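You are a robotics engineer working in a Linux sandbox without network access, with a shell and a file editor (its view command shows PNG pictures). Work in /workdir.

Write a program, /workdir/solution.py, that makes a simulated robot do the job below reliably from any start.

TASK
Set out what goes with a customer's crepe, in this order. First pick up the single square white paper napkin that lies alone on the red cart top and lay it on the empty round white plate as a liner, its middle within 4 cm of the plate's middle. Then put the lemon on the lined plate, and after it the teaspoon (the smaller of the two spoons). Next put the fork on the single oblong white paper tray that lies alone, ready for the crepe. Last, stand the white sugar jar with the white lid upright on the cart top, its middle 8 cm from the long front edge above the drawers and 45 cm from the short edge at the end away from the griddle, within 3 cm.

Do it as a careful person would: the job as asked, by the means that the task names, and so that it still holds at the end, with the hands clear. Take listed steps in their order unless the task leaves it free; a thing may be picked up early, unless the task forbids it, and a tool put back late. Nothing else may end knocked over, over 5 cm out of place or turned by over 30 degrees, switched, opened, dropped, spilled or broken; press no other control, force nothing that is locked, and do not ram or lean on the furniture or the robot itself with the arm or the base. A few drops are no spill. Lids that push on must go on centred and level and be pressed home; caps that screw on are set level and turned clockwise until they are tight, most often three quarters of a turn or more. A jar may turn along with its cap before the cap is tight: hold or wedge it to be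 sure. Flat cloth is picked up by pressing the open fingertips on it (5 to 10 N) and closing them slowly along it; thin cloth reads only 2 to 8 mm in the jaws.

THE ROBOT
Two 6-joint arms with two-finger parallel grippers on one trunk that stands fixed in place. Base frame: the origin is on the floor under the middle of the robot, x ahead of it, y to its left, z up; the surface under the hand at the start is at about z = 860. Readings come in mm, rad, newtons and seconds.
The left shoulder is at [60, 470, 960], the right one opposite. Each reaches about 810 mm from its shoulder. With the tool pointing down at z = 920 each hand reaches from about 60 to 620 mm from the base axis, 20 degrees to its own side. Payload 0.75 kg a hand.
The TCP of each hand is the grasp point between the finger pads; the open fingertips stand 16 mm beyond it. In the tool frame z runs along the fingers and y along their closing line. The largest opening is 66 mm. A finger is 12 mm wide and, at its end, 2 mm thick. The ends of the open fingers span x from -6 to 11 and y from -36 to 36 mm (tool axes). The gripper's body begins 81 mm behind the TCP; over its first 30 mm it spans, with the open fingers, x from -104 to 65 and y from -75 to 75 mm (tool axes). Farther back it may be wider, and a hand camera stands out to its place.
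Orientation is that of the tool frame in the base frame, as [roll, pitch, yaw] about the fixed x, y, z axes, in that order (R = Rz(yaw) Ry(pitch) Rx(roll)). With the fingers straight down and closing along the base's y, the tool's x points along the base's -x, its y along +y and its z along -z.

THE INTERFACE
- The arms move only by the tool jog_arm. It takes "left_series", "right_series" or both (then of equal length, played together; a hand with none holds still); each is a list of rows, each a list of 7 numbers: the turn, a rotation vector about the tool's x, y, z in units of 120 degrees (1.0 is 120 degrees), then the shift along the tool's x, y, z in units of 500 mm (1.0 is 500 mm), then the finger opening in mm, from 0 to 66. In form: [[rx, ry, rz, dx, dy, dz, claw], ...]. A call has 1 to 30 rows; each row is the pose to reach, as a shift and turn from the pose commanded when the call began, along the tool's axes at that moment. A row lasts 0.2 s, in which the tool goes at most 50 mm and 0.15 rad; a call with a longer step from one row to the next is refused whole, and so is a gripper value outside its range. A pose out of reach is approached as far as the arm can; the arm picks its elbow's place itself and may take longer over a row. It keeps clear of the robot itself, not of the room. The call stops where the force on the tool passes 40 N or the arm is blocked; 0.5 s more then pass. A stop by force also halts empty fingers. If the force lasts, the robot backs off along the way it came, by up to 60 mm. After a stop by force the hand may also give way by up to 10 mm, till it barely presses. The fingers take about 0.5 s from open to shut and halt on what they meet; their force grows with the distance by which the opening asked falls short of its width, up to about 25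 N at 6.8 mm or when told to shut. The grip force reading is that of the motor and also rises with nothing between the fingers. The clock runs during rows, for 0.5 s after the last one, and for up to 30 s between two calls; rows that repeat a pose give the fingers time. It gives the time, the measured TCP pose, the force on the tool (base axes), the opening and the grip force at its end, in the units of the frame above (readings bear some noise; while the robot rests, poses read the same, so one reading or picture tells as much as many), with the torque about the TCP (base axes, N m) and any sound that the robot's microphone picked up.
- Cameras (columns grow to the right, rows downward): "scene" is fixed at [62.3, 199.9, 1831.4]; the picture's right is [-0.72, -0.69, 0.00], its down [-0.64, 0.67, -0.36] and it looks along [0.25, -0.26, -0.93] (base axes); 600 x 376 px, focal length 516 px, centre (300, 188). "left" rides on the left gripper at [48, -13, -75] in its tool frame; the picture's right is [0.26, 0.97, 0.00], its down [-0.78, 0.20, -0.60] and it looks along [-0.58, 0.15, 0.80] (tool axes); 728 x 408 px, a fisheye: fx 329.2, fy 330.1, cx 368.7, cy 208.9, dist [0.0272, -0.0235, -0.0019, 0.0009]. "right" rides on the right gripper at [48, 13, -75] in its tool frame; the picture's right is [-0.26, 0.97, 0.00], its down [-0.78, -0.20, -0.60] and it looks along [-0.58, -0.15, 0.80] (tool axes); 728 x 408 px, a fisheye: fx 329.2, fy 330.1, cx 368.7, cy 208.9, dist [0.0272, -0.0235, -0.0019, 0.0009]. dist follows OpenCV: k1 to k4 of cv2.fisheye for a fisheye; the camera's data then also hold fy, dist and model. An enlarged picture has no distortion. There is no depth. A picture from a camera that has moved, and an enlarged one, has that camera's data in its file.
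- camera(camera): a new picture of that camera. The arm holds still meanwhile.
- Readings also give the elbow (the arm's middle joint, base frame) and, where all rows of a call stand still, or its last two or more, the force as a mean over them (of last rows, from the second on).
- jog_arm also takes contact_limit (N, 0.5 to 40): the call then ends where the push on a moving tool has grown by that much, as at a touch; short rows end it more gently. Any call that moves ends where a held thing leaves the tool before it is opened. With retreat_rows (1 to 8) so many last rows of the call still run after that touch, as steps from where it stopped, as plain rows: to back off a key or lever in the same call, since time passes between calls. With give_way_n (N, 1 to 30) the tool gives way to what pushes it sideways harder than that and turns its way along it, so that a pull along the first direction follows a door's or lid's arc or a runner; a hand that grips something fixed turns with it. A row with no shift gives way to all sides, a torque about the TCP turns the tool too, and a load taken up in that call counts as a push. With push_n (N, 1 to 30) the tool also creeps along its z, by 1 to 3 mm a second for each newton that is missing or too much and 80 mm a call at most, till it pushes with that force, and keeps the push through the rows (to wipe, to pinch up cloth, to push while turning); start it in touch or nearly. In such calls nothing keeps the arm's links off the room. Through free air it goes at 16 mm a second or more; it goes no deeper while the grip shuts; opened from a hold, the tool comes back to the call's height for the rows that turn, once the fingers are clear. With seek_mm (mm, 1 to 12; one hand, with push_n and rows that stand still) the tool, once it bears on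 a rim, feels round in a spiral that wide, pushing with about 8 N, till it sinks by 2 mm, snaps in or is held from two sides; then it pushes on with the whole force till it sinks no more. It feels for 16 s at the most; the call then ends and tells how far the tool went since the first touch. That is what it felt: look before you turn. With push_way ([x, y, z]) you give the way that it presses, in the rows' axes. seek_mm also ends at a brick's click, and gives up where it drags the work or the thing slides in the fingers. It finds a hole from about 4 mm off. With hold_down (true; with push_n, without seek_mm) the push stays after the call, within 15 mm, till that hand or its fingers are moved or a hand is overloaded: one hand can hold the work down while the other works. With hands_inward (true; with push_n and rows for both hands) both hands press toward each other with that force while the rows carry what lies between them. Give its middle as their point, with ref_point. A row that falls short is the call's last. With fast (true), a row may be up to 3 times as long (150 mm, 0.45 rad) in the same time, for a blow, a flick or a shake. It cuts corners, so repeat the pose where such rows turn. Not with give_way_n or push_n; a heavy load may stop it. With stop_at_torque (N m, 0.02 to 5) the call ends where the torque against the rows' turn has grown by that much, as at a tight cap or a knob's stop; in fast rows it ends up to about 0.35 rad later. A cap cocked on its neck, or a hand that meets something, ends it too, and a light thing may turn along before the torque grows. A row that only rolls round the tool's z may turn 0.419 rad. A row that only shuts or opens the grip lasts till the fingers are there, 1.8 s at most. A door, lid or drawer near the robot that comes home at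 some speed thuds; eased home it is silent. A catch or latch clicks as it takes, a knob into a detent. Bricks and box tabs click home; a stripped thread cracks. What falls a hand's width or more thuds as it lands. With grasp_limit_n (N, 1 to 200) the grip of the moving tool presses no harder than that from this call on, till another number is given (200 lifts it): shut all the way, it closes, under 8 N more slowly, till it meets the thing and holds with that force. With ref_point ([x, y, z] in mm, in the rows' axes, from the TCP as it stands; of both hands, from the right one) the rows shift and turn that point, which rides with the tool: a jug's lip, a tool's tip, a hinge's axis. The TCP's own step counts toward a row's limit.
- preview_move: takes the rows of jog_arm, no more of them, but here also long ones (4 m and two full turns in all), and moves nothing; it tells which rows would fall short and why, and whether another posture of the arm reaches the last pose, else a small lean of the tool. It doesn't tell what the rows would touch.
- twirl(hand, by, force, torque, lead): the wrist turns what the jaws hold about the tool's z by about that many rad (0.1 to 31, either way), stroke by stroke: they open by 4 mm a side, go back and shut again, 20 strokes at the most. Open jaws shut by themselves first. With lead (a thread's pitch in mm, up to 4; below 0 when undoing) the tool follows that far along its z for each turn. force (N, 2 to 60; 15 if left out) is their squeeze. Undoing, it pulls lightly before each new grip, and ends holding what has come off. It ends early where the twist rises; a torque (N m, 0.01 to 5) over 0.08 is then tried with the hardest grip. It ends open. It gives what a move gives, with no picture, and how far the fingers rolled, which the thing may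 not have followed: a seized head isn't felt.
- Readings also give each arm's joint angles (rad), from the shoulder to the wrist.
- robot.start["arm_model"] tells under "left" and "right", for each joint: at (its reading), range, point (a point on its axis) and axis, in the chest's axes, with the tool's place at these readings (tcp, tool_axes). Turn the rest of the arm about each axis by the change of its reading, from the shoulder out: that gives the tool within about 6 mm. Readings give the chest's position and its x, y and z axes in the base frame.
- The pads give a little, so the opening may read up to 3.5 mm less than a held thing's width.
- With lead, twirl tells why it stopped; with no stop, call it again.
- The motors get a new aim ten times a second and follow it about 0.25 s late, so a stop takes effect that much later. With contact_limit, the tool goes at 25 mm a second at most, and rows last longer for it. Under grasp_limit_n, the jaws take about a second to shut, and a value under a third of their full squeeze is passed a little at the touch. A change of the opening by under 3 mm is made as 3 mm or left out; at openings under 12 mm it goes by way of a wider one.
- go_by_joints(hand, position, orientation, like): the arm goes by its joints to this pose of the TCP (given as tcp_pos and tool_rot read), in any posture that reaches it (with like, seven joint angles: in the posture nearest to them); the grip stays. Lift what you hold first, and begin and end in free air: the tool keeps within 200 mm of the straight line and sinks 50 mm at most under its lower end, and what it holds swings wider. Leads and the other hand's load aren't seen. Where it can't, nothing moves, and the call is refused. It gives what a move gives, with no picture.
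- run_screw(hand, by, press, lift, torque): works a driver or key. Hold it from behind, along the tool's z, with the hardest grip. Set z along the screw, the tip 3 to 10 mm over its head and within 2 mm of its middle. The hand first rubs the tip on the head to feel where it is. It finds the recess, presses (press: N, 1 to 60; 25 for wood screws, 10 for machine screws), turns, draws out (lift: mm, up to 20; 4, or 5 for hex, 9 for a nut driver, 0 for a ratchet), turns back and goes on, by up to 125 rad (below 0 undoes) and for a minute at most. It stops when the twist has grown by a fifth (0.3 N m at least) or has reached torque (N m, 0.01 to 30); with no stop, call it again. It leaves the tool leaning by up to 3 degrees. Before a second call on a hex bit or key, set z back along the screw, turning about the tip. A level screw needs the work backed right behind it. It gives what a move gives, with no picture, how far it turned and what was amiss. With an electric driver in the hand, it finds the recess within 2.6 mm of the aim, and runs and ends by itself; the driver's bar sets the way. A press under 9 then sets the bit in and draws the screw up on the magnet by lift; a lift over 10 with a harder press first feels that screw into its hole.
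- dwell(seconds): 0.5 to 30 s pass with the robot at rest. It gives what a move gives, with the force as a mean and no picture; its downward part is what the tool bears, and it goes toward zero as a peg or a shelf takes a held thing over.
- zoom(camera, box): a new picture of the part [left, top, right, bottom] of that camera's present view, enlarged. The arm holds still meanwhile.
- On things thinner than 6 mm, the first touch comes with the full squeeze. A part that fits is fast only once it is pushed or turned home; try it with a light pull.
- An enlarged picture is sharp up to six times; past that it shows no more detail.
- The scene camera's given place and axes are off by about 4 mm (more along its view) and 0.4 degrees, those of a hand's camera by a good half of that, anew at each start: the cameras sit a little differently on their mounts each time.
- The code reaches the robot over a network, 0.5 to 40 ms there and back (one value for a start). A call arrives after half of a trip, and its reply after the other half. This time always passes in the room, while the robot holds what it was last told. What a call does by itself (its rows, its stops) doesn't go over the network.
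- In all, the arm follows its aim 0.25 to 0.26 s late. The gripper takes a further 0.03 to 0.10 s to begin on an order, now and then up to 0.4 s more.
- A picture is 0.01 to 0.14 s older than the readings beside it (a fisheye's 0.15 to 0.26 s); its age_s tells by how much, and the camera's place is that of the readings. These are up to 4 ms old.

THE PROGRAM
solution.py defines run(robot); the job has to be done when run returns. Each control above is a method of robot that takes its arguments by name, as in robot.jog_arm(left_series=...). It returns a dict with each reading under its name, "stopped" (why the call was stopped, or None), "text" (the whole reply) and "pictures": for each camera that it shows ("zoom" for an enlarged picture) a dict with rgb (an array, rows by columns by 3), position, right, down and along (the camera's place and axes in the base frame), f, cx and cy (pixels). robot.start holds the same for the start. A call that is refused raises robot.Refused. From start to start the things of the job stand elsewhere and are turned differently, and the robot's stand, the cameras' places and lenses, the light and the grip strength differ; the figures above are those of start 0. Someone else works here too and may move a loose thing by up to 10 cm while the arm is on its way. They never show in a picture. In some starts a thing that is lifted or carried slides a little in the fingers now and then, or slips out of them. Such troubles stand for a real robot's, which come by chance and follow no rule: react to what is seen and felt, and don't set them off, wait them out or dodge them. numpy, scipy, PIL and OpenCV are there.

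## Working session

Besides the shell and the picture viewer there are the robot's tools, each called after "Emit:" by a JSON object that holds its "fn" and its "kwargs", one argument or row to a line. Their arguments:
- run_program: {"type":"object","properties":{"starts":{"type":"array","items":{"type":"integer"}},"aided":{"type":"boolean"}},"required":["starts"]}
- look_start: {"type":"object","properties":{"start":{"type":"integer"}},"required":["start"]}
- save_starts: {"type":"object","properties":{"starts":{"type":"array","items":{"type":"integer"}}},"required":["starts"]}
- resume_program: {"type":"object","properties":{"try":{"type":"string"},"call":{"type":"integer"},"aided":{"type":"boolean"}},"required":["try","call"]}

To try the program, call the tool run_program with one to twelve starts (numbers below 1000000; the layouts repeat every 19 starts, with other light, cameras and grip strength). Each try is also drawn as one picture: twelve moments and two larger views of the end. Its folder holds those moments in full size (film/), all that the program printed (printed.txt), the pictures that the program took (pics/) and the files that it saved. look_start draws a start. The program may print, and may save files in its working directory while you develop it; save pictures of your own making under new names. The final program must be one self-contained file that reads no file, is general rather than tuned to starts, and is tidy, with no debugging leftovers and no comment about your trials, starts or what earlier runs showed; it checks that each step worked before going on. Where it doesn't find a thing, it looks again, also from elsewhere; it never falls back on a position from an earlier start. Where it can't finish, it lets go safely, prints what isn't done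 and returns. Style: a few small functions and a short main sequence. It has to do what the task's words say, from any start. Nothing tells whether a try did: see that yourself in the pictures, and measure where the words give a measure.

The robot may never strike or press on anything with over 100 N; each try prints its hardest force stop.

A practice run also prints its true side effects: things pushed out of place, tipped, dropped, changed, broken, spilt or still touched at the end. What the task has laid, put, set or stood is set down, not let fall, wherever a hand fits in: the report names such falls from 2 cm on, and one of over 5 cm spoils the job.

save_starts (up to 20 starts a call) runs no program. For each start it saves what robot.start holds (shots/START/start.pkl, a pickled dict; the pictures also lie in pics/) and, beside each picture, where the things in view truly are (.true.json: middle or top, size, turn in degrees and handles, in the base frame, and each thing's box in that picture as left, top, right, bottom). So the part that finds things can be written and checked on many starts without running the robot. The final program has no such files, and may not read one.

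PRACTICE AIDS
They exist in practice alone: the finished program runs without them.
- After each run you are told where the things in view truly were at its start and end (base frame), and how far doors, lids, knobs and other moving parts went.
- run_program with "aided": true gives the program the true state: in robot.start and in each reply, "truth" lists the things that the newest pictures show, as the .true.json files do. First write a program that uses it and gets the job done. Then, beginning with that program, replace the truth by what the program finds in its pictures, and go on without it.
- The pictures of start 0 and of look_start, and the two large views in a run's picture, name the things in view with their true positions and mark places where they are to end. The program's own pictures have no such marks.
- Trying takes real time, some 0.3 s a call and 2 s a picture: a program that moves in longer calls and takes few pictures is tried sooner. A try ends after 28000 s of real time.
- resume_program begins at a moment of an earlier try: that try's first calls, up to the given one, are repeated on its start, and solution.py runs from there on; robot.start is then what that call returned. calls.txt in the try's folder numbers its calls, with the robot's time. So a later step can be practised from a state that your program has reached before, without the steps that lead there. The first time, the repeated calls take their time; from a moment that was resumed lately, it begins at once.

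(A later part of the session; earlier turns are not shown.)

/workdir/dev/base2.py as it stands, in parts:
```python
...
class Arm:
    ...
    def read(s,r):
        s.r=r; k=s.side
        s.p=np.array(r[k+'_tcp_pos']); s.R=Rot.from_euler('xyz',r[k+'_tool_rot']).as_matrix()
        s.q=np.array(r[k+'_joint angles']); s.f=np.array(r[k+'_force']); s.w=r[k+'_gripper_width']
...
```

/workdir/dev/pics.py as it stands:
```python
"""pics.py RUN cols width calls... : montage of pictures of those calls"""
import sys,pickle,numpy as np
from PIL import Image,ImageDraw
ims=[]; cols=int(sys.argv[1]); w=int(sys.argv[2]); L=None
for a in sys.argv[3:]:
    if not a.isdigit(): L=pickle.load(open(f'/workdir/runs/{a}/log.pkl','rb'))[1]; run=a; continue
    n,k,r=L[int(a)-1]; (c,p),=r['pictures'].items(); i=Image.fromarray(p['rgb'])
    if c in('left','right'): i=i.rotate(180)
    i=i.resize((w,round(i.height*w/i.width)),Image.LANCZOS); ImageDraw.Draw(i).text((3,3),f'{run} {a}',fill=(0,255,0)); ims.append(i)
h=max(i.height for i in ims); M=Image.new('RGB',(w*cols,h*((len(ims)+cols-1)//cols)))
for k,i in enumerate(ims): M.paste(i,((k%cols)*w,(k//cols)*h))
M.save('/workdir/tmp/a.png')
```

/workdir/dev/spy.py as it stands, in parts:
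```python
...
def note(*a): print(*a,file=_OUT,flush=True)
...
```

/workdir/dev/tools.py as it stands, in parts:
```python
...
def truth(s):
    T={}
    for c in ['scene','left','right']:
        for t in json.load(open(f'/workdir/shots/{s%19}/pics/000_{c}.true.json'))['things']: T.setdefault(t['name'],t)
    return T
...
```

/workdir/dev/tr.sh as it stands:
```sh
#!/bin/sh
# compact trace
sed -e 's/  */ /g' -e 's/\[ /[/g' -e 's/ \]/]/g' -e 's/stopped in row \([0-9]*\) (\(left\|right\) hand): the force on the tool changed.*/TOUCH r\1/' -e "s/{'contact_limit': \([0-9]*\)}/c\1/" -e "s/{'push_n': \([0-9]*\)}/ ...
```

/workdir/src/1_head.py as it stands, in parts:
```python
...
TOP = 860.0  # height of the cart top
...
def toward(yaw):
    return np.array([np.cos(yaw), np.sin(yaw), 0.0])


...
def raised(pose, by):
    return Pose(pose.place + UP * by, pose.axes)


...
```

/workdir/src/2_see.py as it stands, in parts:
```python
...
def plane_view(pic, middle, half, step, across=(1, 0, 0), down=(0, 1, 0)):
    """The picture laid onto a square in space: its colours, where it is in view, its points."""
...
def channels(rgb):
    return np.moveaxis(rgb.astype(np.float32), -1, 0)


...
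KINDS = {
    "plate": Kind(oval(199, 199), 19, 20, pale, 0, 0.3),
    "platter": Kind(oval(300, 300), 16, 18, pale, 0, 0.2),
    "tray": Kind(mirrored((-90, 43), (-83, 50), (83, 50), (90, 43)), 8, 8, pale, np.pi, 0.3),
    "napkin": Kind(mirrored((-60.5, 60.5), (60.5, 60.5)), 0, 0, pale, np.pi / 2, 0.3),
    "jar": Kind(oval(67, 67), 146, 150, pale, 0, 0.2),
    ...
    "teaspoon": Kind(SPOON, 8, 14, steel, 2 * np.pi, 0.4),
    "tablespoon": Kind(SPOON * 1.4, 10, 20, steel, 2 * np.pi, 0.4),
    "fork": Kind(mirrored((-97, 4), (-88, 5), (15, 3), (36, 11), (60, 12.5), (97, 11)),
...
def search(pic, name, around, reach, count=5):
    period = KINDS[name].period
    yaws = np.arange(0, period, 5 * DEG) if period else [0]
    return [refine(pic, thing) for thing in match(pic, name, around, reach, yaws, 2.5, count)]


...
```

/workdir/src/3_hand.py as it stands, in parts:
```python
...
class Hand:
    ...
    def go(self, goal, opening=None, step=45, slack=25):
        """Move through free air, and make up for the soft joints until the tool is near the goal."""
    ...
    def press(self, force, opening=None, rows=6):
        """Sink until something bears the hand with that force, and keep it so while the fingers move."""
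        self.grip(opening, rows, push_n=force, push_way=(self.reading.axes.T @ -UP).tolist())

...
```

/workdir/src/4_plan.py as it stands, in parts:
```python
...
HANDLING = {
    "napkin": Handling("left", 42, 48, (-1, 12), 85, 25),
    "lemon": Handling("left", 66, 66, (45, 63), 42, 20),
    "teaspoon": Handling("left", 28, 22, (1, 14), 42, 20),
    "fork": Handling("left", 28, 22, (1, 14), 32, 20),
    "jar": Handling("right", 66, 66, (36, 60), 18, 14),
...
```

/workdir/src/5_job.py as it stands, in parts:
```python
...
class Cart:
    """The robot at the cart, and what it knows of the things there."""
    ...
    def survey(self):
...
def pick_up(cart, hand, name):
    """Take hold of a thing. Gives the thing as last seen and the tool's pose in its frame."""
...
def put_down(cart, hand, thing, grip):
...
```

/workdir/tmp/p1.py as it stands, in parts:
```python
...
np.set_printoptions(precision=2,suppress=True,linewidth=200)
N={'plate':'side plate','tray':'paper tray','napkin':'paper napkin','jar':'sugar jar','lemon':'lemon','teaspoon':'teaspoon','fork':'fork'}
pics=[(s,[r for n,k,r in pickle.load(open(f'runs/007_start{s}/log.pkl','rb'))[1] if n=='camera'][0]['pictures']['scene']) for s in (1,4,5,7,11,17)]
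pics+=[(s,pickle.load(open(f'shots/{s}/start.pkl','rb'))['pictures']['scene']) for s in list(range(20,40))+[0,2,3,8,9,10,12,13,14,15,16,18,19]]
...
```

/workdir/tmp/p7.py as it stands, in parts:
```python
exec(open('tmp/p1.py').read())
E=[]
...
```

View /workdir/tmp/a.png

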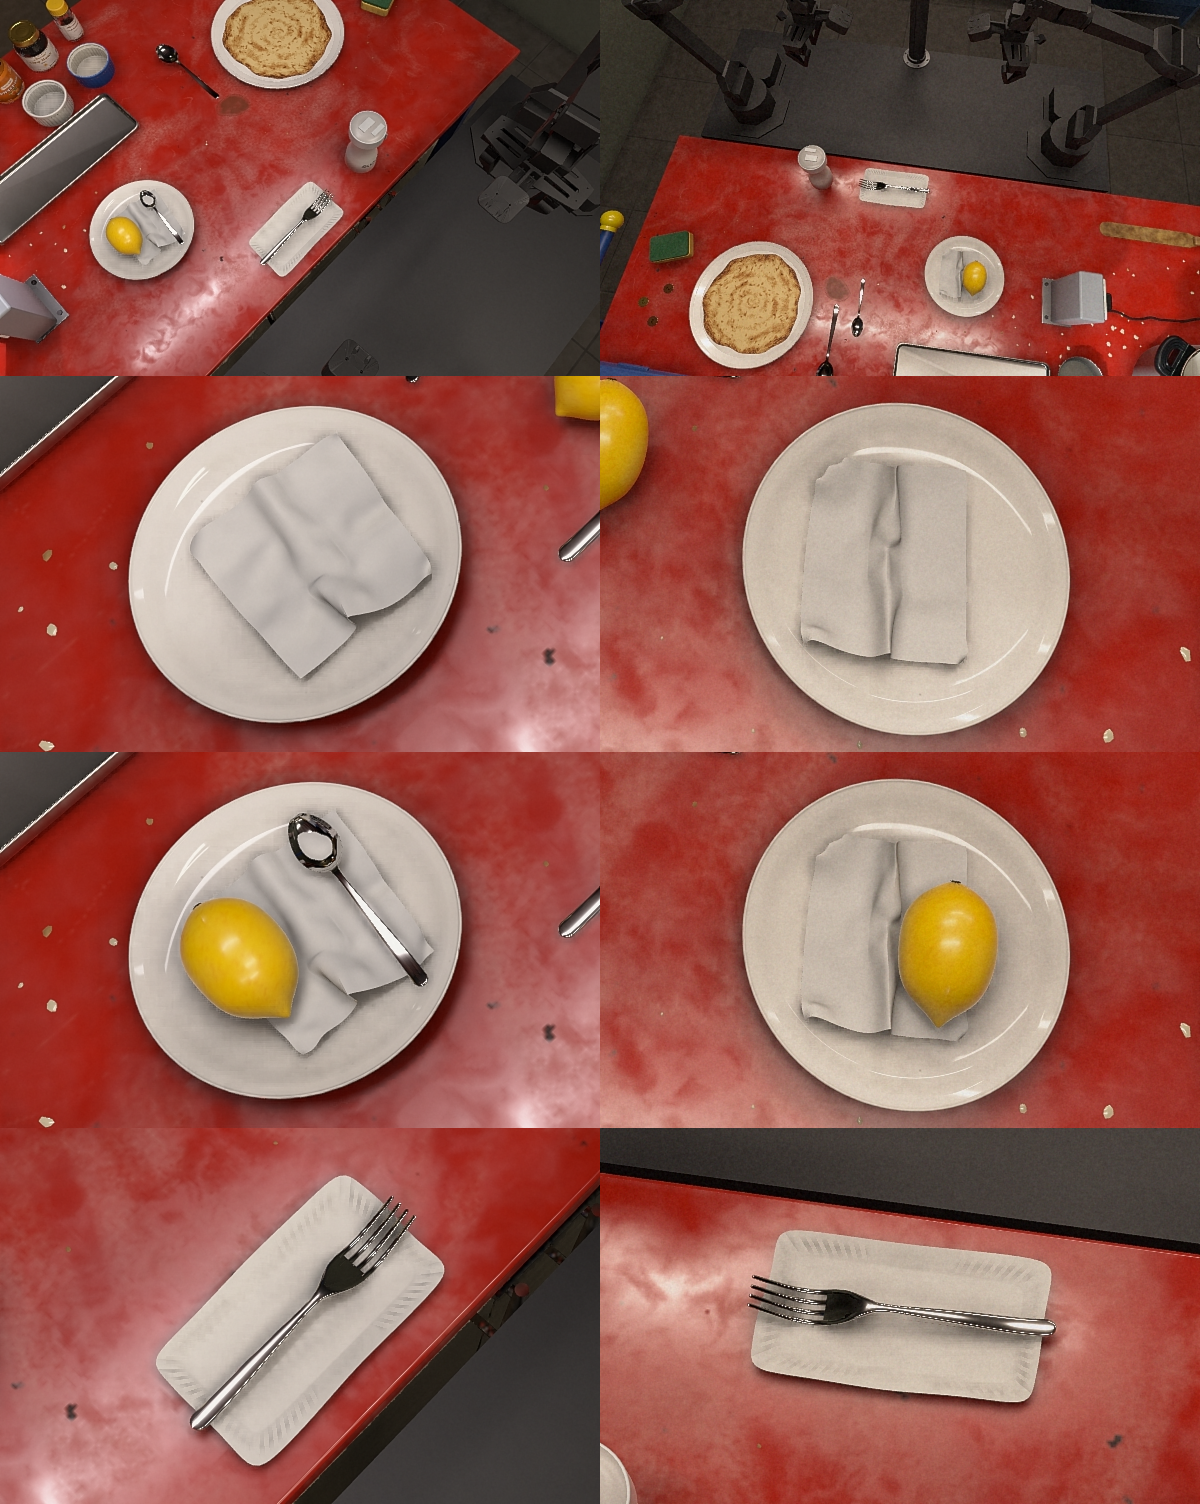

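```bash
cd /workdir; cat > tmp/p8.py <<'E'
exec(open('tmp/p1.py').read().split('pics=')[0])
CUT=('teaspoon','tablespoon','fork')
def steel(rgb, step):
    r, g, _ = channels(rgb)
    r0, g0, _ = channels(cv2.medianBlur(rgb, int(28 / step) * 2 + 1))
    darker = (1 - r / (r0 + 1) - 0.15) / 0.35
    greyer = ((r0 - g0 - r + g) / np.maximum(r0 - g0, 90) - 0.3) / 0.5
    brighter = (g - g0 - 22) / 35
    disc = cv2.getStructuringElement(cv2.MORPH_ELLIPSE, (int(3.5 / step) * 2 + 1,) * 2)
    return cv2.morphologyEx(np.clip(np.max([darker, greyer, np.minimum(brighter, (r - r0 - 10) / 30)], 0), 0, 1), cv2.MORPH_CLOSE, disc)
for n in CUT: KINDS[n]=KINDS[n]._replace(colour=steel)
def beyond(pic,t):
    half=KINDS[t.name].outline[:,0].max()
    rgb,iv,_=plane_view(pic,t.place,140,1,toward(t.yaw),toward(t.yaw+np.pi/2)); c=np.where(iv,steel(rgb,1),1)[136:145].max(0)
    d=np.arange(half+6,half+22).astype(int)
    return max(c[140+d].mean(),c[140-d].mean())
def rivals(pic,c,reach=45):
    out=[]
    for n in CUT:
        t=search(pic,n,c,reach,1)[0]; out.append((t,beyond(pic,t)))
    return out
cases=[]
for s in (1,4,5,7,11,17):
    T=truth(s); o=np.array(T['paper napkin']['centre'])-[290,230,860]
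    Z=[r['pictures']['zoom'] for n,k,r in pickle.load(open(f'runs/007_start{s}/log.pkl','rb'))[1] if n=='zoom']
    for n,c in (('teaspoon',T['teaspoon']['centre']),('fork',T['fork']['centre']),('tablespoon',o+[688,-88,0])):
        c=np.array([c[0],c[1],TOP]); pic=max(Z,key=lambda p:plane_view(p,c,100,5)[1].sum()); cases.append((s,n,pic,c))
L0=pickle.load(open('runs/009_start0/log.pkl','rb'))[1]; L5=pickle.load(open('runs/009_start5/log.pkl','rb'))[1]
z=lambda L,i:L[i-1][2]['pictures']['zoom']
cases+=[(0,'tsp on plate',z(L0,85),np.array([482,200,TOP+8])),(0,'none',z(L0,60),np.array([482,200,TOP+8])),(5,'none',z(L5,61),np.array([478,205,TOP+8])),(0,'fork tray',z(L0,133),np.array([270,-9,TOP+3])),(5,'fork tray',z(L5,123),np.array([266,-4,TOP+3]))]
acc=[]
for s,n,pic,c in cases:
    R=rivals(pic,c,60 if s==0 or n=='none' else 35); print(s,n[:12].ljust(12),' | '.join('%s %.2f %.2f b%.2f'%(t.name[:3],t.score,t.whole,b) for t,b in R))
    t=max(R,key=lambda x:x[0].score-x[1])[0]; v,iv,_=plane_view(pic,t.place,120,1,toward(t.yaw),toward(t.yaw+np.pi/2))
    acc.append(np.vstack([(v*iv[...,None])[90:150],np.repeat(np.uint8(255*steel(v,1)*iv)[90:150,:,None],3,2)]))
acc+=[acc[0]*0]*(-len(acc)%6)
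cv2.imwrite('tmp/a.png',np.vstack([np.hstack(acc[i:i+6]) for i in range(0,len(acc),6)])[...,::-1])
E
python tmp/p8.py
```

```text
1 teaspoon     tea 0.81 0.96 b0.47 | tab 0.40 0.09 b0.06 | for 0.51 0.00 b0.07
1 fork         tea 0.42 0.17 b1.00 | tab 0.30 0.00 b1.00 | for 0.51 0.00 b1.00
1 tablespoon   tea 0.60 0.00 b1.00 | tab 0.80 0.98 b0.05 | for 0.63 0.68 b0.05
4 teaspoon     tea 0.42 0.24 b1.00 | tab 0.23 0.00 b1.00 | for 0.25 0.00 b1.00
4 fork         tea 0.49 0.24 b1.00 | tab 0.42 0.00 b1.00 | for 0.43 0.00 b1.00
4 tablespoon   tea 0.03 0.02 b1.00 | tab 0.02 0.00 b1.00 | for 0.03 0.00 b1.00
5 teaspoon     tea 0.77 0.94 b0.00 | tab 0.37 0.00 b0.00 | for 0.44 0.00 b0.00
5 fork         tea 0.51 0.26 b1.00 | tab 0.38 0.15 b1.00 | for 0.55 0.10 b1.00
5 tablespoon   tea 0.62 0.03 b1.00 | tab 0.60 0.25 b1.00 | for 0.50 0.00 b1.00
7 teaspoon     tea 0.82 1.00 b0.19 | tab 0.37 0.00 b1.00 | for 0.48 0.00 b1.00
7 fork         tea 0.55 0.65 b1.00 | tab 0.47 0.00 b1.00 | for 0.49 0.00 b1.00
7 tablespoon   tea 0.21 0.00 b1.00 | tab 0.19 0.00 b1.00 | for 0.17 0.00 b1.00
11 teaspoon     tea 0.63 0.21 b1.00 | tab 0.26 -0.04 b1.00 | for 0.36 0.13 b1.00
11 fork         tea 0.42 0.19 b1.00 | tab 0.34 0.00 b1.00 | for 0.34 0.00 b1.00
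11 tablespoon   tea 0.38 0.16 b1.00 | tab 0.34 0.00 b1.00 | for 0.32 0.00 b1.00
17 teaspoon     tea 0.81 0.95 b0.00 | tab 0.39 0.00 b0.00 | for 0.47 0.00 b0.00
17 fork         tea 0.42 0.02 b1.00 | tab 0.31 0.08 b1.00 | for 0.48 0.03 b1.00
17 tablespoon   tea 0.59 0.00 b1.00 | tab 0.77 0.83 b0.06 | for 0.61 0.27 b0.19
0 tsp on plate tea 0.66 0.70 b0.87 | tab 0.32 0.51 b0.00 | for 0.41 0.26 b0.01
0 none         tea 0.26 0.40 b0.06 | tab 0.16 -0.04 b0.75 | for 0.16 0.00 b0.50
5 none         tea 0.17 0.10 b0.06 | tab 0.11 0.00 b1.00 | for 0.12 -0.03 b1.00
0 fork tray    tea 0.62 -0.01 b1.00 | tab 0.54 0.52 b0.00 | for 0.70 0.80 b0.00
5 fork tray    tea 0.56 0.05 b1.00 | tab 0.52 0.58 b0.15 | for 0.62 0.70 b0.16
```

View /workdir/tmp/a.png

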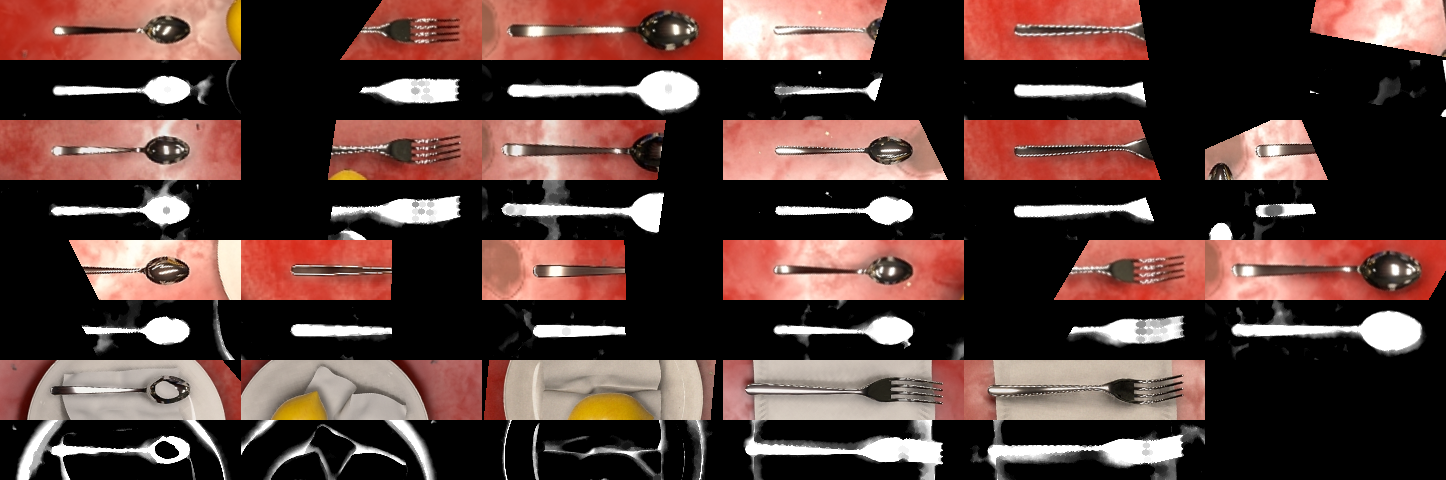

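```bash
cd /workdir; dev/tr.sh runs/009_start5/trace.txt 130 | sed -e "s/'push_way.*//" | sed -n '10,32p'; grep "camera" runs/009_start5/trace.txt | head -8 | cut -d' ' -f1 | xargs; python dev/pics.py 4 400 009_start0 15 19 22 25 009_start5 $(grep "camera" runs/009_start5/trace.txt | sed -n '4,7p' | cut -d' ' -f1)
```

```text
8 19.8 l [286.2 229.1 1060.9] F [-7.9 8.7 -5.3] w 65.7 0.0 q [96 1 89 47] 
 high err [-6.3 -8.9 4.2] [-1.7 -2.4 -0.4]
10 21.2 l [296.1 231.7 980.1] F [0.2 -2. 6.] w 65.7 0.0 q [107 1 76 47] 
 closer napkin [288.5 226.5 860.] [0. 0. 0.] -1 0.63 0.19 err [-5.5 -10.8 6.3] [-1.5 -2.3 -0.6]
12 22.9 l [295.4 237.7 917.3] F [0.5 -2.3 6.9] w 41.7 0.0 q [115 1 65 46] 
13 24.4 l [295.5 237.7 884.9] F [1.8 -1. 5.7] w 41.7 0.0 q [118 0 59 46] 
14 26.4 l [296.6 235.8 876.8] F [1.6 -1.3 14.] w 41.2 0.1 q [118 0 57 46] {'push_n': 7, 
 bare napkin 0.000 seen 0.74
16 29.9 l [296.8 235.2 876.9] F [1.4 -1.4 11.4] w 1.6 21.3 q [118 1 57 46] {'push_n': 7, 
 grasp off [2.3 -4. 0.9]
 plan cost 0.00
17 32.3 l [289.9 242.6 946.2] F [-0.2 -0.5 -8.9] w 1.6 21.2 q [112 0 72 46] 
18 33.4 l [294.4 239.6 961.1] F [0.4 -0.4 -8.9] w 1.6 20.7 q [111 0 73 46] 
 bare napkin 0.202 seen 0.89
20 35.8 l [485.3 211.9 973.7] F [-18.4 10. -5.7] w 1.6 21.0 q [62 0 89 33] 
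21 36.7 l [485.5 214.2 966.] F [-0.5 0.1 3.9] w 1.6 21.0 q [63 0 88 32] 
 over err [-5.5 -8.6 3.4] [-1.5 -2.3 -0.4]
23 39.1 l [483.1 216. 893.] F [3.7 -1.5 6.] w 1.6 20.8 q [73 0 76 32] 
 bare plate 0.000 seen 0.50
25 41.1 l [484.9 214.6 883.7] F [8.6 -4.8 14.4] w 1.6 20.9 q [74 0 74 32] {'push_n': 7, 
26 44.4 l [485.9 216.9 884.2] F [6.1 -1.2 12.5] w 47.9 0.1 q [74 0 74 32] {'push_n': 7, 
 put off [3.3 2.3 2.2]
27 45.9 l [480.3 218.5 896.1] F [-4.4 3.1 -5.9] w 48.2 0.0 q [71 0 80 33] 
7 9 11 15 19 22 24 31
```

View /workdir/tmp/a.png

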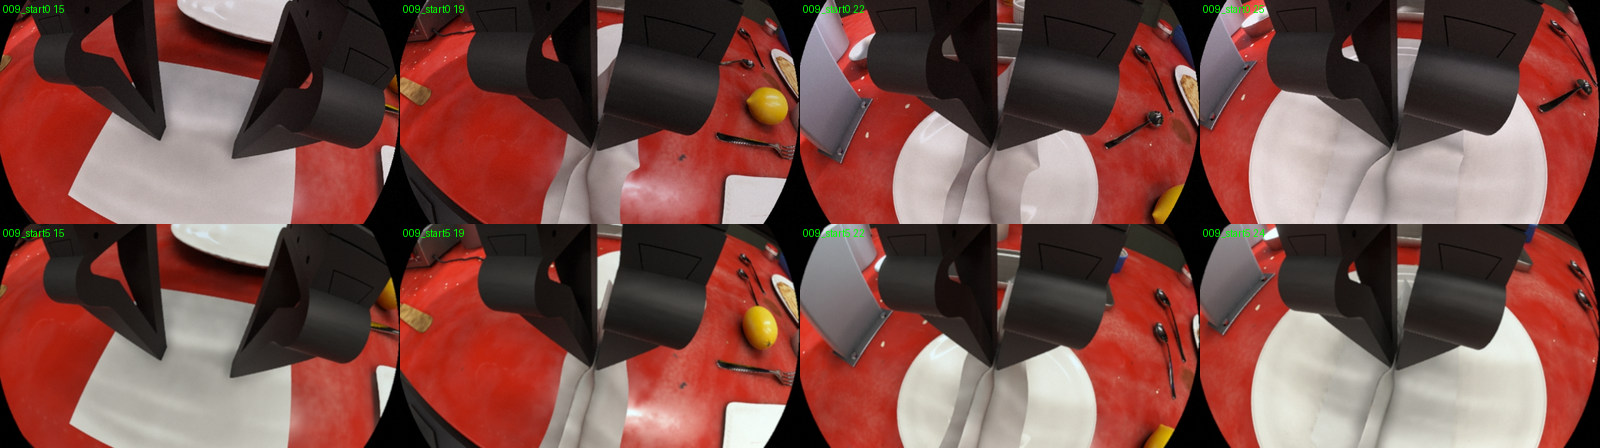

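```bash
cd /workdir; cat > dev/e6.py <<'E'

def report(cart, hand, tag):
    r = cart.robot.camera(camera="left"); T = {t['name']: t for t in r['truth']}
    n, p = T['paper napkin'], T.get('side plate')
    note('RES', tag, n['lies_open'], np.array(n['centre']) - p['centre'] if p else None, n['top_z'])

def run(robot):
    import os
    f = '/workdir/tmp/count.txt'
    key = int(robot.start['pictures']['scene']['position'][0] * 10) 
    import json
    pinch, extra, force = json.load(open('/workdir/tmp/params.json'))[str(key)]
    note('RES params', pinch, extra, force)
    HANDLING['napkin'] = HANDLING['napkin']._replace(opening=pinch, release=pinch + extra)
    cart = Cart(robot)
    for hand in cart.hands.values():
        hand.go(hand.parked, slack=40)
    cart.survey()
    hand = cart.hands['left']
    thing, grip = pick_up(cart, hand, 'napkin')
    put_down(cart, hand, thing, grip)
    at = hand.pose
    hand.go(raised(at, 25), step=10, slack=8)
    report(cart, hand, 'first')
    for a, b in ((20, 44), (30, 60)):
        hand.go(raised(at, 25), a, step=10, slack=8)
        hand.go(raised(at, 10), step=10, slack=5)
        hand.press(force); hand.press(force, b, rows=10)
        hand.go(raised(at, 25), step=10, slack=8)
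        report(cart, hand, f'smooth {a} {b}')
E
cat src/1_head.py src/2_see.py src/3_hand.py src/4_plan.py src/5_job.py dev/e6.py dev/spy.py > solution.py
python - <<'E'
import pickle,json
P={}
for s,p in zip((1,2,3,4,6,8),((26,6,4),(26,16,7),(34,6,7),(34,16,4),(42,16,7),(50,10,4))):
    P[str(int(pickle.load(open(f'/workdir/shots/{s}/start.pkl','rb'))['pictures']['scene']['position'][0]*10))]=p
json.dump(P,open('/workdir/tmp/params.json','w'))
E
```

```text
(no output)
```

Emit:
{"fn": "run_program", "kwargs": {
  "starts": [1,2,3,4,6,8],
  "aided": true
}}

```text
start 1: the program ran to its end; ended at 71 s after 47 calls; force stops 0; side effects: none; picture: runs/010_start1/film.png
truly, at the start (base frame, mm): paper napkin middle [290.0, 280.0, 860.0], its own corners [[227.0, 338.0, 860.0], [232.0, 217.0, 860.0], [353.0, 222.0, 860.0], [348.0, 343.0, 860.0]], 100% lying open; side plate middle [480.0, 260.0, 870.0], turned -90.0 degrees; lemon middle [448.0, 78.0, 888.0], turned 45.0 degrees; teaspoon middle [584.0, 43.0, 867.0], turned 164.0 degrees; fork middle [370.0, 50.0, 871.0], turned -90.0 degrees; paper tray middle [270.0, 50.0, 864.0], turned 0.0 degrees; sugar jar middle [450.0, -100.0, 928.0], turned -90.0 degrees; cart front strip top [320.0, 540.0, 860.0], turned -90.0 degrees; white sugar lid middle [450.0, -100.0, 994.0], turned -90.0 degrees; steel ladle tray middle [715.0, 297.0, 868.0], turned -89.0 degrees; oil dish middle [680.0, 540.0, 875.0], turned -90.0 degrees; crepe middle [620.0, -250.0, 866.0], its own corners [[534.0, -164.0, 866.0], [533.0, -337.0, 866.0], [707.0, -337.0, 866.0], [695.0, -149.0, 866.0]], 100% lying open; crepe platter middle [620.0, -250.0, 869.0], turned -90.0 degrees
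truly, at the end (base frame, mm): paper napkin middle [476.0, 233.0, 872.0], its own corners [[429.0, 293.0, 866.0], [419.0, 202.0, 874.0], [525.0, 169.0, 882.0], [538.0, 275.0, 866.0]], 86% lying open; side plate middle [480.0, 260.0, 870.0], turned -90.0 degrees; lemon middle [448.0, 78.0, 888.0], turned 45.0 degrees; teaspoon middle [584.0, 43.0, 867.0], turned 164.0 degrees; fork middle [370.0, 50.0, 871.0], turned -90.0 degrees; paper tray middle [270.0, 50.0, 864.0], turned 0.0 degrees; sugar jar middle [450.0, -100.0, 928.0], turned -90.0 degrees; cart front strip top [320.0, 540.0, 860.0], turned -90.0 degrees; steel ladle tray middle [715.0, 297.0, 868.0], turned -89.0 degrees; top cart chest drawer middle [452.0, 540.0, 743.0], slid to 0.0 (shut 0.0, open 475.0); oil dish middle [680.0, 540.0, 875.0], turned -90.0 degrees; ramekin middle [830.0, 220.0, 883.0], turned -90.0 degrees; white sugar lid middle [450.0, -100.0, 994.0], turned -90.0 degrees; spoon middle [690.0, -40.0, 869.0], turned 2.0 degrees; ramekin middle [840.0, 100.0, 883.0], turned -90.0 degrees; second cart chest drawer middle [452.0, 540.0, 607.0], slid to 0.0 (shut 0.0, open 475.0)
truly, parts that move: top cart chest drawer slides from 0 (shut) to 475 (open) mm: 0 at the start, 0 to 0 on the way, 0 at the end; second cart chest drawer slides from 0 (shut) to 475 (open) mm: 0 at the start, 0 to 0 on the way, 0 at the end

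start 2: the program ran to its end; ended at 68 s after 44 calls; force stops 0; side effects: none; picture: runs/010_start2/film.png
truly, at the start (base frame, mm): paper napkin middle [290.0, 280.0, 860.0], its own corners [[227.0, 338.0, 860.0], [232.0, 217.0, 860.0], [353.0, 222.0, 860.0], [348.0, 343.0, 860.0]], 100% lying open; side plate middle [480.0, 260.0, 870.0], turned -90.0 degrees; lemon middle [439.0, 98.0, 888.0], turned -102.0 degrees; teaspoon middle [558.0, 70.0, 867.0], turned 138.0 degrees; fork middle [370.0, 50.0, 871.0], turned -90.0 degrees; paper tray middle [270.0, 50.0, 864.0], turned 0.0 degrees; sugar jar middle [450.0, -100.0, 928.0], turned -90.0 degrees; cart front strip top [320.0, 540.0, 860.0], turned -90.0 degrees; white sugar lid middle [450.0, -100.0, 994.0], turned -90.0 degrees; crepe griddle plug middle [510.0, 543.0, 978.0], turned -180.0 degrees; steel ladle tray middle [715.0, 297.0, 868.0], turned -89.0 degrees; oil dish middle [680.0, 540.0, 875.0], turned -90.0 degrees
truly, at the end (base frame, mm): paper napkin middle [472.0, 299.0, 873.0], its own corners [[416.0, 350.0, 887.0], [409.0, 259.0, 867.0], [518.0, 240.0, 866.0], [519.0, 337.0, 875.0]], 83% lying open; side plate middle [480.0, 260.0, 870.0], turned -90.0 degrees; lemon middle [439.0, 98.0, 888.0], turned -102.0 degrees; teaspoon middle [558.0, 70.0, 867.0], turned 138.0 degrees; fork middle [370.0, 50.0, 871.0], turned -90.0 degrees; paper tray middle [270.0, 50.0, 864.0], turned 0.0 degrees; sugar jar middle [450.0, -100.0, 928.0], turned -90.0 degrees; cart front strip top [320.0, 540.0, 860.0], turned -90.0 degrees; steel ladle tray middle [715.0, 297.0, 868.0], turned -89.0 degrees; crepe griddle plug middle [510.0, 543.0, 978.0], turned -180.0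 degrees; top cart chest drawer middle [452.0, 540.0, 743.0], slid to 0.0 (shut 0.0, open 475.0); oil dish middle [680.0, 540.0, 875.0], turned -90.0 degrees; ramekin middle [830.0, 220.0, 883.0], turned -90.0 degrees; white sugar lid middle [450.0, -100.0, 994.0], turned -90.0 degrees; spoon middle [690.0, -40.0, 869.0], turned 2.0 degrees; ramekin middle [840.0, 100.0, 883.0], turned -90.0 degrees
truly, parts that move: top cart chest drawer slides from 0 (shut) to 475 (open) mm: 0 at the start, 0 to 0 on the way, 0 at the end

start 3: the program ran to its end; ended at 68 s after 45 calls; force stops 0; side effects: none; picture: runs/010_start3/film.png
truly, at the start (base frame, mm): paper napkin middle [290.0, 330.0, 860.0], its own corners [[227.0, 388.0, 860.0], [232.0, 267.0, 860.0], [353.0, 272.0, 860.0], [348.0, 393.0, 860.0]], 100% lying open; side plate middle [480.0, 310.0, 870.0], turned -90.0 degrees; lemon middle [442.0, 84.0, 888.0], turned 93.0 degrees; teaspoon middle [601.0, 92.0, 867.0], turned -10.0 degrees; fork middle [370.0, 100.0, 871.0], turned -90.0 degrees; paper tray middle [270.0, 100.0, 864.0], turned 0.0 degrees; sugar jar middle [450.0, -50.0, 928.0], turned -90.0 degrees; cart front strip top [320.0, 590.0, 860.0], turned -90.0 degrees; sponge middle [520.0, -440.0, 876.0]; coin middle [620.0, -420.0, 861.0], turned -10.0 degrees; coin middle [660.0, -470.0, 861.0], turned -50.0 degrees; crepe griddle plug middle [510.0, 593.0, 978.0], turned -180.0 degrees; coin middle [700.0, -430.0, 861.0], turned -90.0 degrees; white sugar lid middle [450.0, -50.0, 994.0], turned -90.0 degrees; crepe middle [620.0, -200.0, 866.0], its own corners [[534.0, -114.0, 866.0], [533.0, -287.0, 866.0], [707.0, -287.0, 866.0], [695.0, -99.0, 866.0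]], 100% lying open; crepe platter middle [620.0, -200.0, 869.0], turned -90.0 degrees
truly, at the end (base frame, mm): paper napkin middle [472.0, 316.0, 872.0], its own corners [[434.0, 381.0, 874.0], [415.0, 277.0, 877.0], [515.0, 259.0, 866.0], [530.0, 343.0, 872.0]], 76% lying open; side plate middle [480.0, 310.0, 870.0], turned -90.0 degrees; lemon middle [442.0, 84.0, 888.0], turned 93.0 degrees; teaspoon middle [601.0, 92.0, 867.0], turned -10.0 degrees; fork middle [370.0, 100.0, 871.0], turned -90.0 degrees; paper tray middle [270.0, 100.0, 864.0], turned 0.0 degrees; sugar jar middle [450.0, -50.0, 928.0], turned -90.0 degrees; cart front strip top [320.0, 590.0, 860.0], turned -90.0 degrees; steel ladle tray middle [715.0, 347.0, 868.0], turned -89.0 degrees; crepe griddle plug middle [510.0, 593.0, 978.0], turned -180.0 degrees; top cart chest drawer middle [452.0, 590.0, 743.0], slid to 0.0 (shut 0.0, open 475.0); oil dish middle [680.0, 590.0, 875.0], turned -90.0 degrees; ramekin middle [830.0, 270.0, 883.0], turned -90.0 degrees; white sugar lid middle [450.0, -50.0, 994.0], turned -90.0 degrees; spoon middle [690.0, 10.0, 869.0], turned 2.0 degrees; ramekin middle [840.0, 150.0, 883.0], turned -90.0 degrees
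truly, parts that move: top cart chest drawer slides from 0 (shut) to 475 (open) mm: 0 at the start, 0 to 0 on the way, 0 at the end

start 4: the program ran to its end; ended at 63 s after 43 calls; force stops 0; side effects: none; picture: runs/010_start4/film.png
truly, at the start (base frame, mm): paper napkin middle [290.0, 330.0, 860.0], its own corners [[228.0, 388.0, 860.0], [232.0, 267.0, 860.0], [353.0, 272.0, 860.0], [348.0, 393.0, 860.0]], 100% lying open; side plate middle [480.0, 310.0, 870.0], turned -90.0 degrees; lemon middle [440.0, 50.0, 888.0], turned -85.0 degrees; teaspoon middle [538.0, 70.0, 867.0], turned -117.0 degrees; fork middle [370.0, 100.0, 871.0], turned -90.0 degrees; paper tray middle [270.0, 100.0, 864.0], turned 0.0 degrees; sugar jar middle [450.0, -50.0, 928.0], turned -90.0 degrees; cart front strip top [320.0, 590.0, 860.0], turned -90.0 degrees; white sugar lid middle [450.0, -50.0, 994.0], turned -90.0 degrees; crepe griddle plug middle [510.0, 593.0, 978.0], turned 180.0 degrees; crepe middle [620.0, -200.0, 866.0], its own corners [[534.0, -114.0, 866.0], [533.0, -287.0, 866.0], [707.0, -287.0, 866.0], [695.0, -99.0, 866.0]], 100% lying open; crepe platter middle [620.0, -200.0, 869.0], turned -90.0 degrees; steel ladle tray middle [715.0, 347.0, 868.0], turned -89.0 degrees
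truly, at the end (base frame, mm): paper napkin middle [477.0, 346.0, 872.0], its own corners [[428.0, 408.0, 888.0], [412.0, 303.0, 868.0], [523.0, 278.0, 869.0], [535.0, 387.0, 879.0]], 93% lying open; side plate middle [480.0, 310.0, 870.0], turned -90.0 degrees; lemon middle [440.0, 50.0, 888.0], turned -85.0 degrees; teaspoon middle [538.0, 70.0, 867.0], turned -117.0 degrees; fork middle [370.0, 100.0, 871.0], turned -90.0 degrees; paper tray middle [270.0, 100.0, 864.0], turned 0.0 degrees; sugar jar middle [450.0, -50.0, 928.0], turned -90.0 degrees; cart front strip top [320.0, 590.0, 860.0], turned -90.0 degrees; steel ladle tray middle [715.0, 347.0, 868.0], turned -89.0 degrees; crepe griddle plug middle [510.0, 593.0, 978.0], turned 180.0 degrees; top cart chest drawer middle [452.0, 590.0, 743.0], slid to 0.0 (shut 0.0, open 475.0); oil dish middle [680.0, 590.0, 875.0], turned -90.0 degrees; ramekin middle [830.0, 270.0, 883.0], turned -90.0 degrees; white sugar lid middle [450.0, -50.0, 994.0], turned -90.0 degrees; spoon middle [690.0, 10.0, 869.0], turned 2.0 degrees; ramekin middle [840.0, 150.0, 883.0], turned -90.0 degrees
truly, parts that move: top cart chest drawer slides from 0 (shut) to 475 (open) mm: 0 at the start, 0 to 0 on the way, 0 at the end

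start 6: the program ran to its end; ended at 64 s after 43 calls; force stops 0; side effects: none; picture: runs/010_start6/film.png
truly, at the start (base frame, mm): paper napkin middle [290.0, 330.0, 860.0], its own corners [[228.0, 388.0, 860.0], [232.0, 267.0, 860.0], [353.0, 272.0, 860.0], [348.0, 393.0, 860.0]], 100% lying open; side plate middle [480.0, 310.0, 870.0], turned -90.0 degrees; lemon middle [438.0, 139.0, 888.0], turned 66.0 degrees; teaspoon middle [575.0, 92.0, 867.0], turned 13.0 degrees; fork middle [370.0, 100.0, 871.0], turned -90.0 degrees; paper tray middle [270.0, 100.0, 864.0], turned 0.0 degrees; sugar jar middle [450.0, -50.0, 928.0], turned -90.0 degrees; cart front strip top [320.0, 590.0, 860.0], turned -90.0 degrees; white sugar lid middle [450.0, -50.0, 994.0], turned -90.0 degrees; crepe middle [620.0, -200.0, 866.0], its own corners [[534.0, -114.0, 866.0], [533.0, -287.0, 866.0], [707.0, -287.0, 866.0], [695.0, -99.0, 866.0]], 100% lying open; crepe platter middle [620.0, -200.0, 869.0], turned -90.0 degrees
truly, at the end (base frame, mm): paper napkin middle [472.0, 324.0, 871.0], its own corners [[433.0, 385.0, 877.0], [409.0, 291.0, 866.0], [507.0, 262.0, 873.0], [533.0, 351.0, 867.0]], 73% lying open; side plate middle [480.0, 310.0, 870.0], turned -90.0 degrees; lemon middle [438.0, 139.0, 888.0], turned 66.0 degrees; teaspoon middle [575.0, 92.0, 867.0], turned 13.0 degrees; fork middle [370.0, 100.0, 871.0], turned -90.0 degrees; paper tray middle [270.0, 100.0, 864.0], turned 0.0 degrees; cart front strip top [320.0, 590.0, 860.0], turned -90.0 degrees; steel ladle tray middle [715.0, 347.0, 868.0], turned -89.0 degrees; top cart chest drawer middle [452.0, 590.0, 743.0], slid to 0.0 (shut 0.0, open 475.0); oil dish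 middle [680.0, 590.0, 875.0], turned -90.0 degrees; ramekin middle [830.0, 270.0, 883.0], turned -90.0 degrees; white sugar lid middle [450.0, -50.0, 994.0], turned -90.0 degrees; spoon middle [690.0, 10.0, 869.0], turned 2.0 degrees; ramekin middle [840.0, 150.0, 883.0], turned -90.0 degrees; second cart chest drawer middle [452.0, 590.0, 607.0], slid to 0.0 (shut 0.0, open 475.0); water tub middle [880.0, 450.0, 910.0], turned -90.0 degrees
truly, parts that move: top cart chest drawer slides from 0 (shut) to 475 (open) mm: 0 at the start, 0 to 0 on the way, 0 at the end; second cart chest drawer slides from 0 (shut) to 475 (open) mm: 0 at the start, 0 to 0 on the way, 0 at the end

start 8: the program ran to its end; ended at 69 s after 43 calls; force stops 0; side effects: none; picture: runs/010_start8/film.png
truly, at the start (base frame, mm): paper napkin middle [290.0, 330.0, 860.0], its own corners [[227.0, 388.0, 860.0], [232.0, 267.0, 860.0], [353.0, 272.0, 860.0], [348.0, 393.0, 860.0]], 100% lying open; side plate middle [480.0, 310.0, 870.0], turned -90.0 degrees; lemon middle [437.0, 50.0, 888.0], turned 2.0 degrees; teaspoon middle [670.0, 107.0, 867.0], turned -177.0 degrees; fork middle [370.0, 100.0, 871.0], turned -90.0 degrees; paper tray middle [270.0, 100.0, 864.0], turned 0.0 degrees; sugar jar middle [450.0, -50.0, 928.0], turned -90.0 degrees; cart front strip top [320.0, 590.0, 860.0], turned -90.0 degrees; white sugar lid middle [450.0, -50.0, 994.0], turned -90.0 degrees; crepe griddle plug middle [510.0, 593.0, 978.0], turned -180.0 degrees; crepe middle [620.0, -200.0, 866.0], its own corners [[534.0, -114.0, 866.0], [533.0, -287.0, 866.0], [707.0, -287.0, 866.0], [695.0, -99.0, 866.0]], 100% lying open; crepe platter middle [620.0,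 -200.0, 869.0], turned -90.0 degrees
truly, at the end (base frame, mm): paper napkin middle [482.0, 326.0, 872.0], its own corners [[431.0, 365.0, 866.0], [429.0, 283.0, 866.0], [523.0, 276.0, 866.0], [534.0, 369.0, 880.0]], 69% lying open; side plate middle [480.0, 310.0, 870.0], turned -90.0 degrees; lemon middle [437.0, 50.0, 888.0], turned 2.0 degrees; teaspoon middle [670.0, 107.0, 867.0], turned -177.0 degrees; fork middle [370.0, 100.0, 871.0], turned -90.0 degrees; paper tray middle [270.0, 100.0, 864.0], turned 0.0 degrees; cart front strip top [320.0, 590.0, 860.0], turned -90.0 degrees; steel ladle tray middle [715.0, 347.0, 868.0], turned -89.0 degrees; crepe griddle plug middle [510.0, 593.0, 978.0], turned -180.0 degrees; top cart chest drawer middle [452.0, 590.0, 743.0], slid to 0.0 (shut 0.0, open 475.0); oil dish middle [680.0, 590.0, 875.0], turned -90.0 degrees; ramekin middle [830.0, 270.0, 883.0], turned -90.0 degrees; white sugar lid middle [450.0, -50.0, 994.0], turned -90.0 degrees; spoon middle [690.0, 10.0, 869.0], turned 2.0 degrees; ramekin middle [840.0, 150.0, 883.0], turned -90.0 degrees; second cart chest drawer middle [452.0, 590.0, 607.0], slid to 0.0 (shut 0.0, open 475.0)
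truly, parts that move: top cart chest drawer slides from 0 (shut) to 475 (open) mm: 0 at the start, 0 to 0 on the way, 0 at the end; second cart chest drawer slides from 0 (shut) to 475 (open) mm: 0 at the start, 0 to 0 on the way, 0 at the end
```

```bash
cd /workdir; for d in runs/010_*; do echo $d; grep -h RES $d/trace.txt; done
```

```text
runs/010_start1
RES params 26 6 4
RES first 0.89 [ 1. -6.  0.] 888.0
RES smooth 20 44 0.89 [ -3. -16.   1.] 887.0
RES smooth 30 60 0.86 [ -4. -27.   2.] 889.0
runs/010_start2
RES params 26 16 7
RES first 0.85 [-3.  8.  1.] 892.0
RES smooth 20 44 0.84 [-6. 23.  1.] 892.0
RES smooth 30 60 0.83 [-8. 39.  3.] 893.0
runs/010_start3
RES params 34 6 7
RES first 0.88 [-2. -2.  1.] 884.0
RES smooth 20 44 0.76 [-7. -6.  3.] 894.0
RES smooth 30 60 0.76 [-8.  6.  2.] 891.0
runs/010_start4
RES params 34 16 4
RES first 0.94 [-2. 10.  0.] 879.0
RES smooth 20 44 0.94 [-3. 22.  1.] 882.0
RES smooth 30 60 0.93 [-3. 36.  2.] 888.0
runs/010_start6
RES params 42 16 7
RES first 0.76 [-3. -5.  3.] 898.0
RES smooth 20 44 0.74 [-5.  1.  1.] 887.0
RES smooth 30 60 0.73 [-8. 14.  1.] 887.0
runs/010_start8
RES params 50 10 4
RES first 0.74 [ 2. -3.  1.] 884.0
RES smooth 20 44 0.73 [0. 9. 1.] 888.0
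RES smooth 30 60 0.69 [ 2. 16.  2.] 889.0
```

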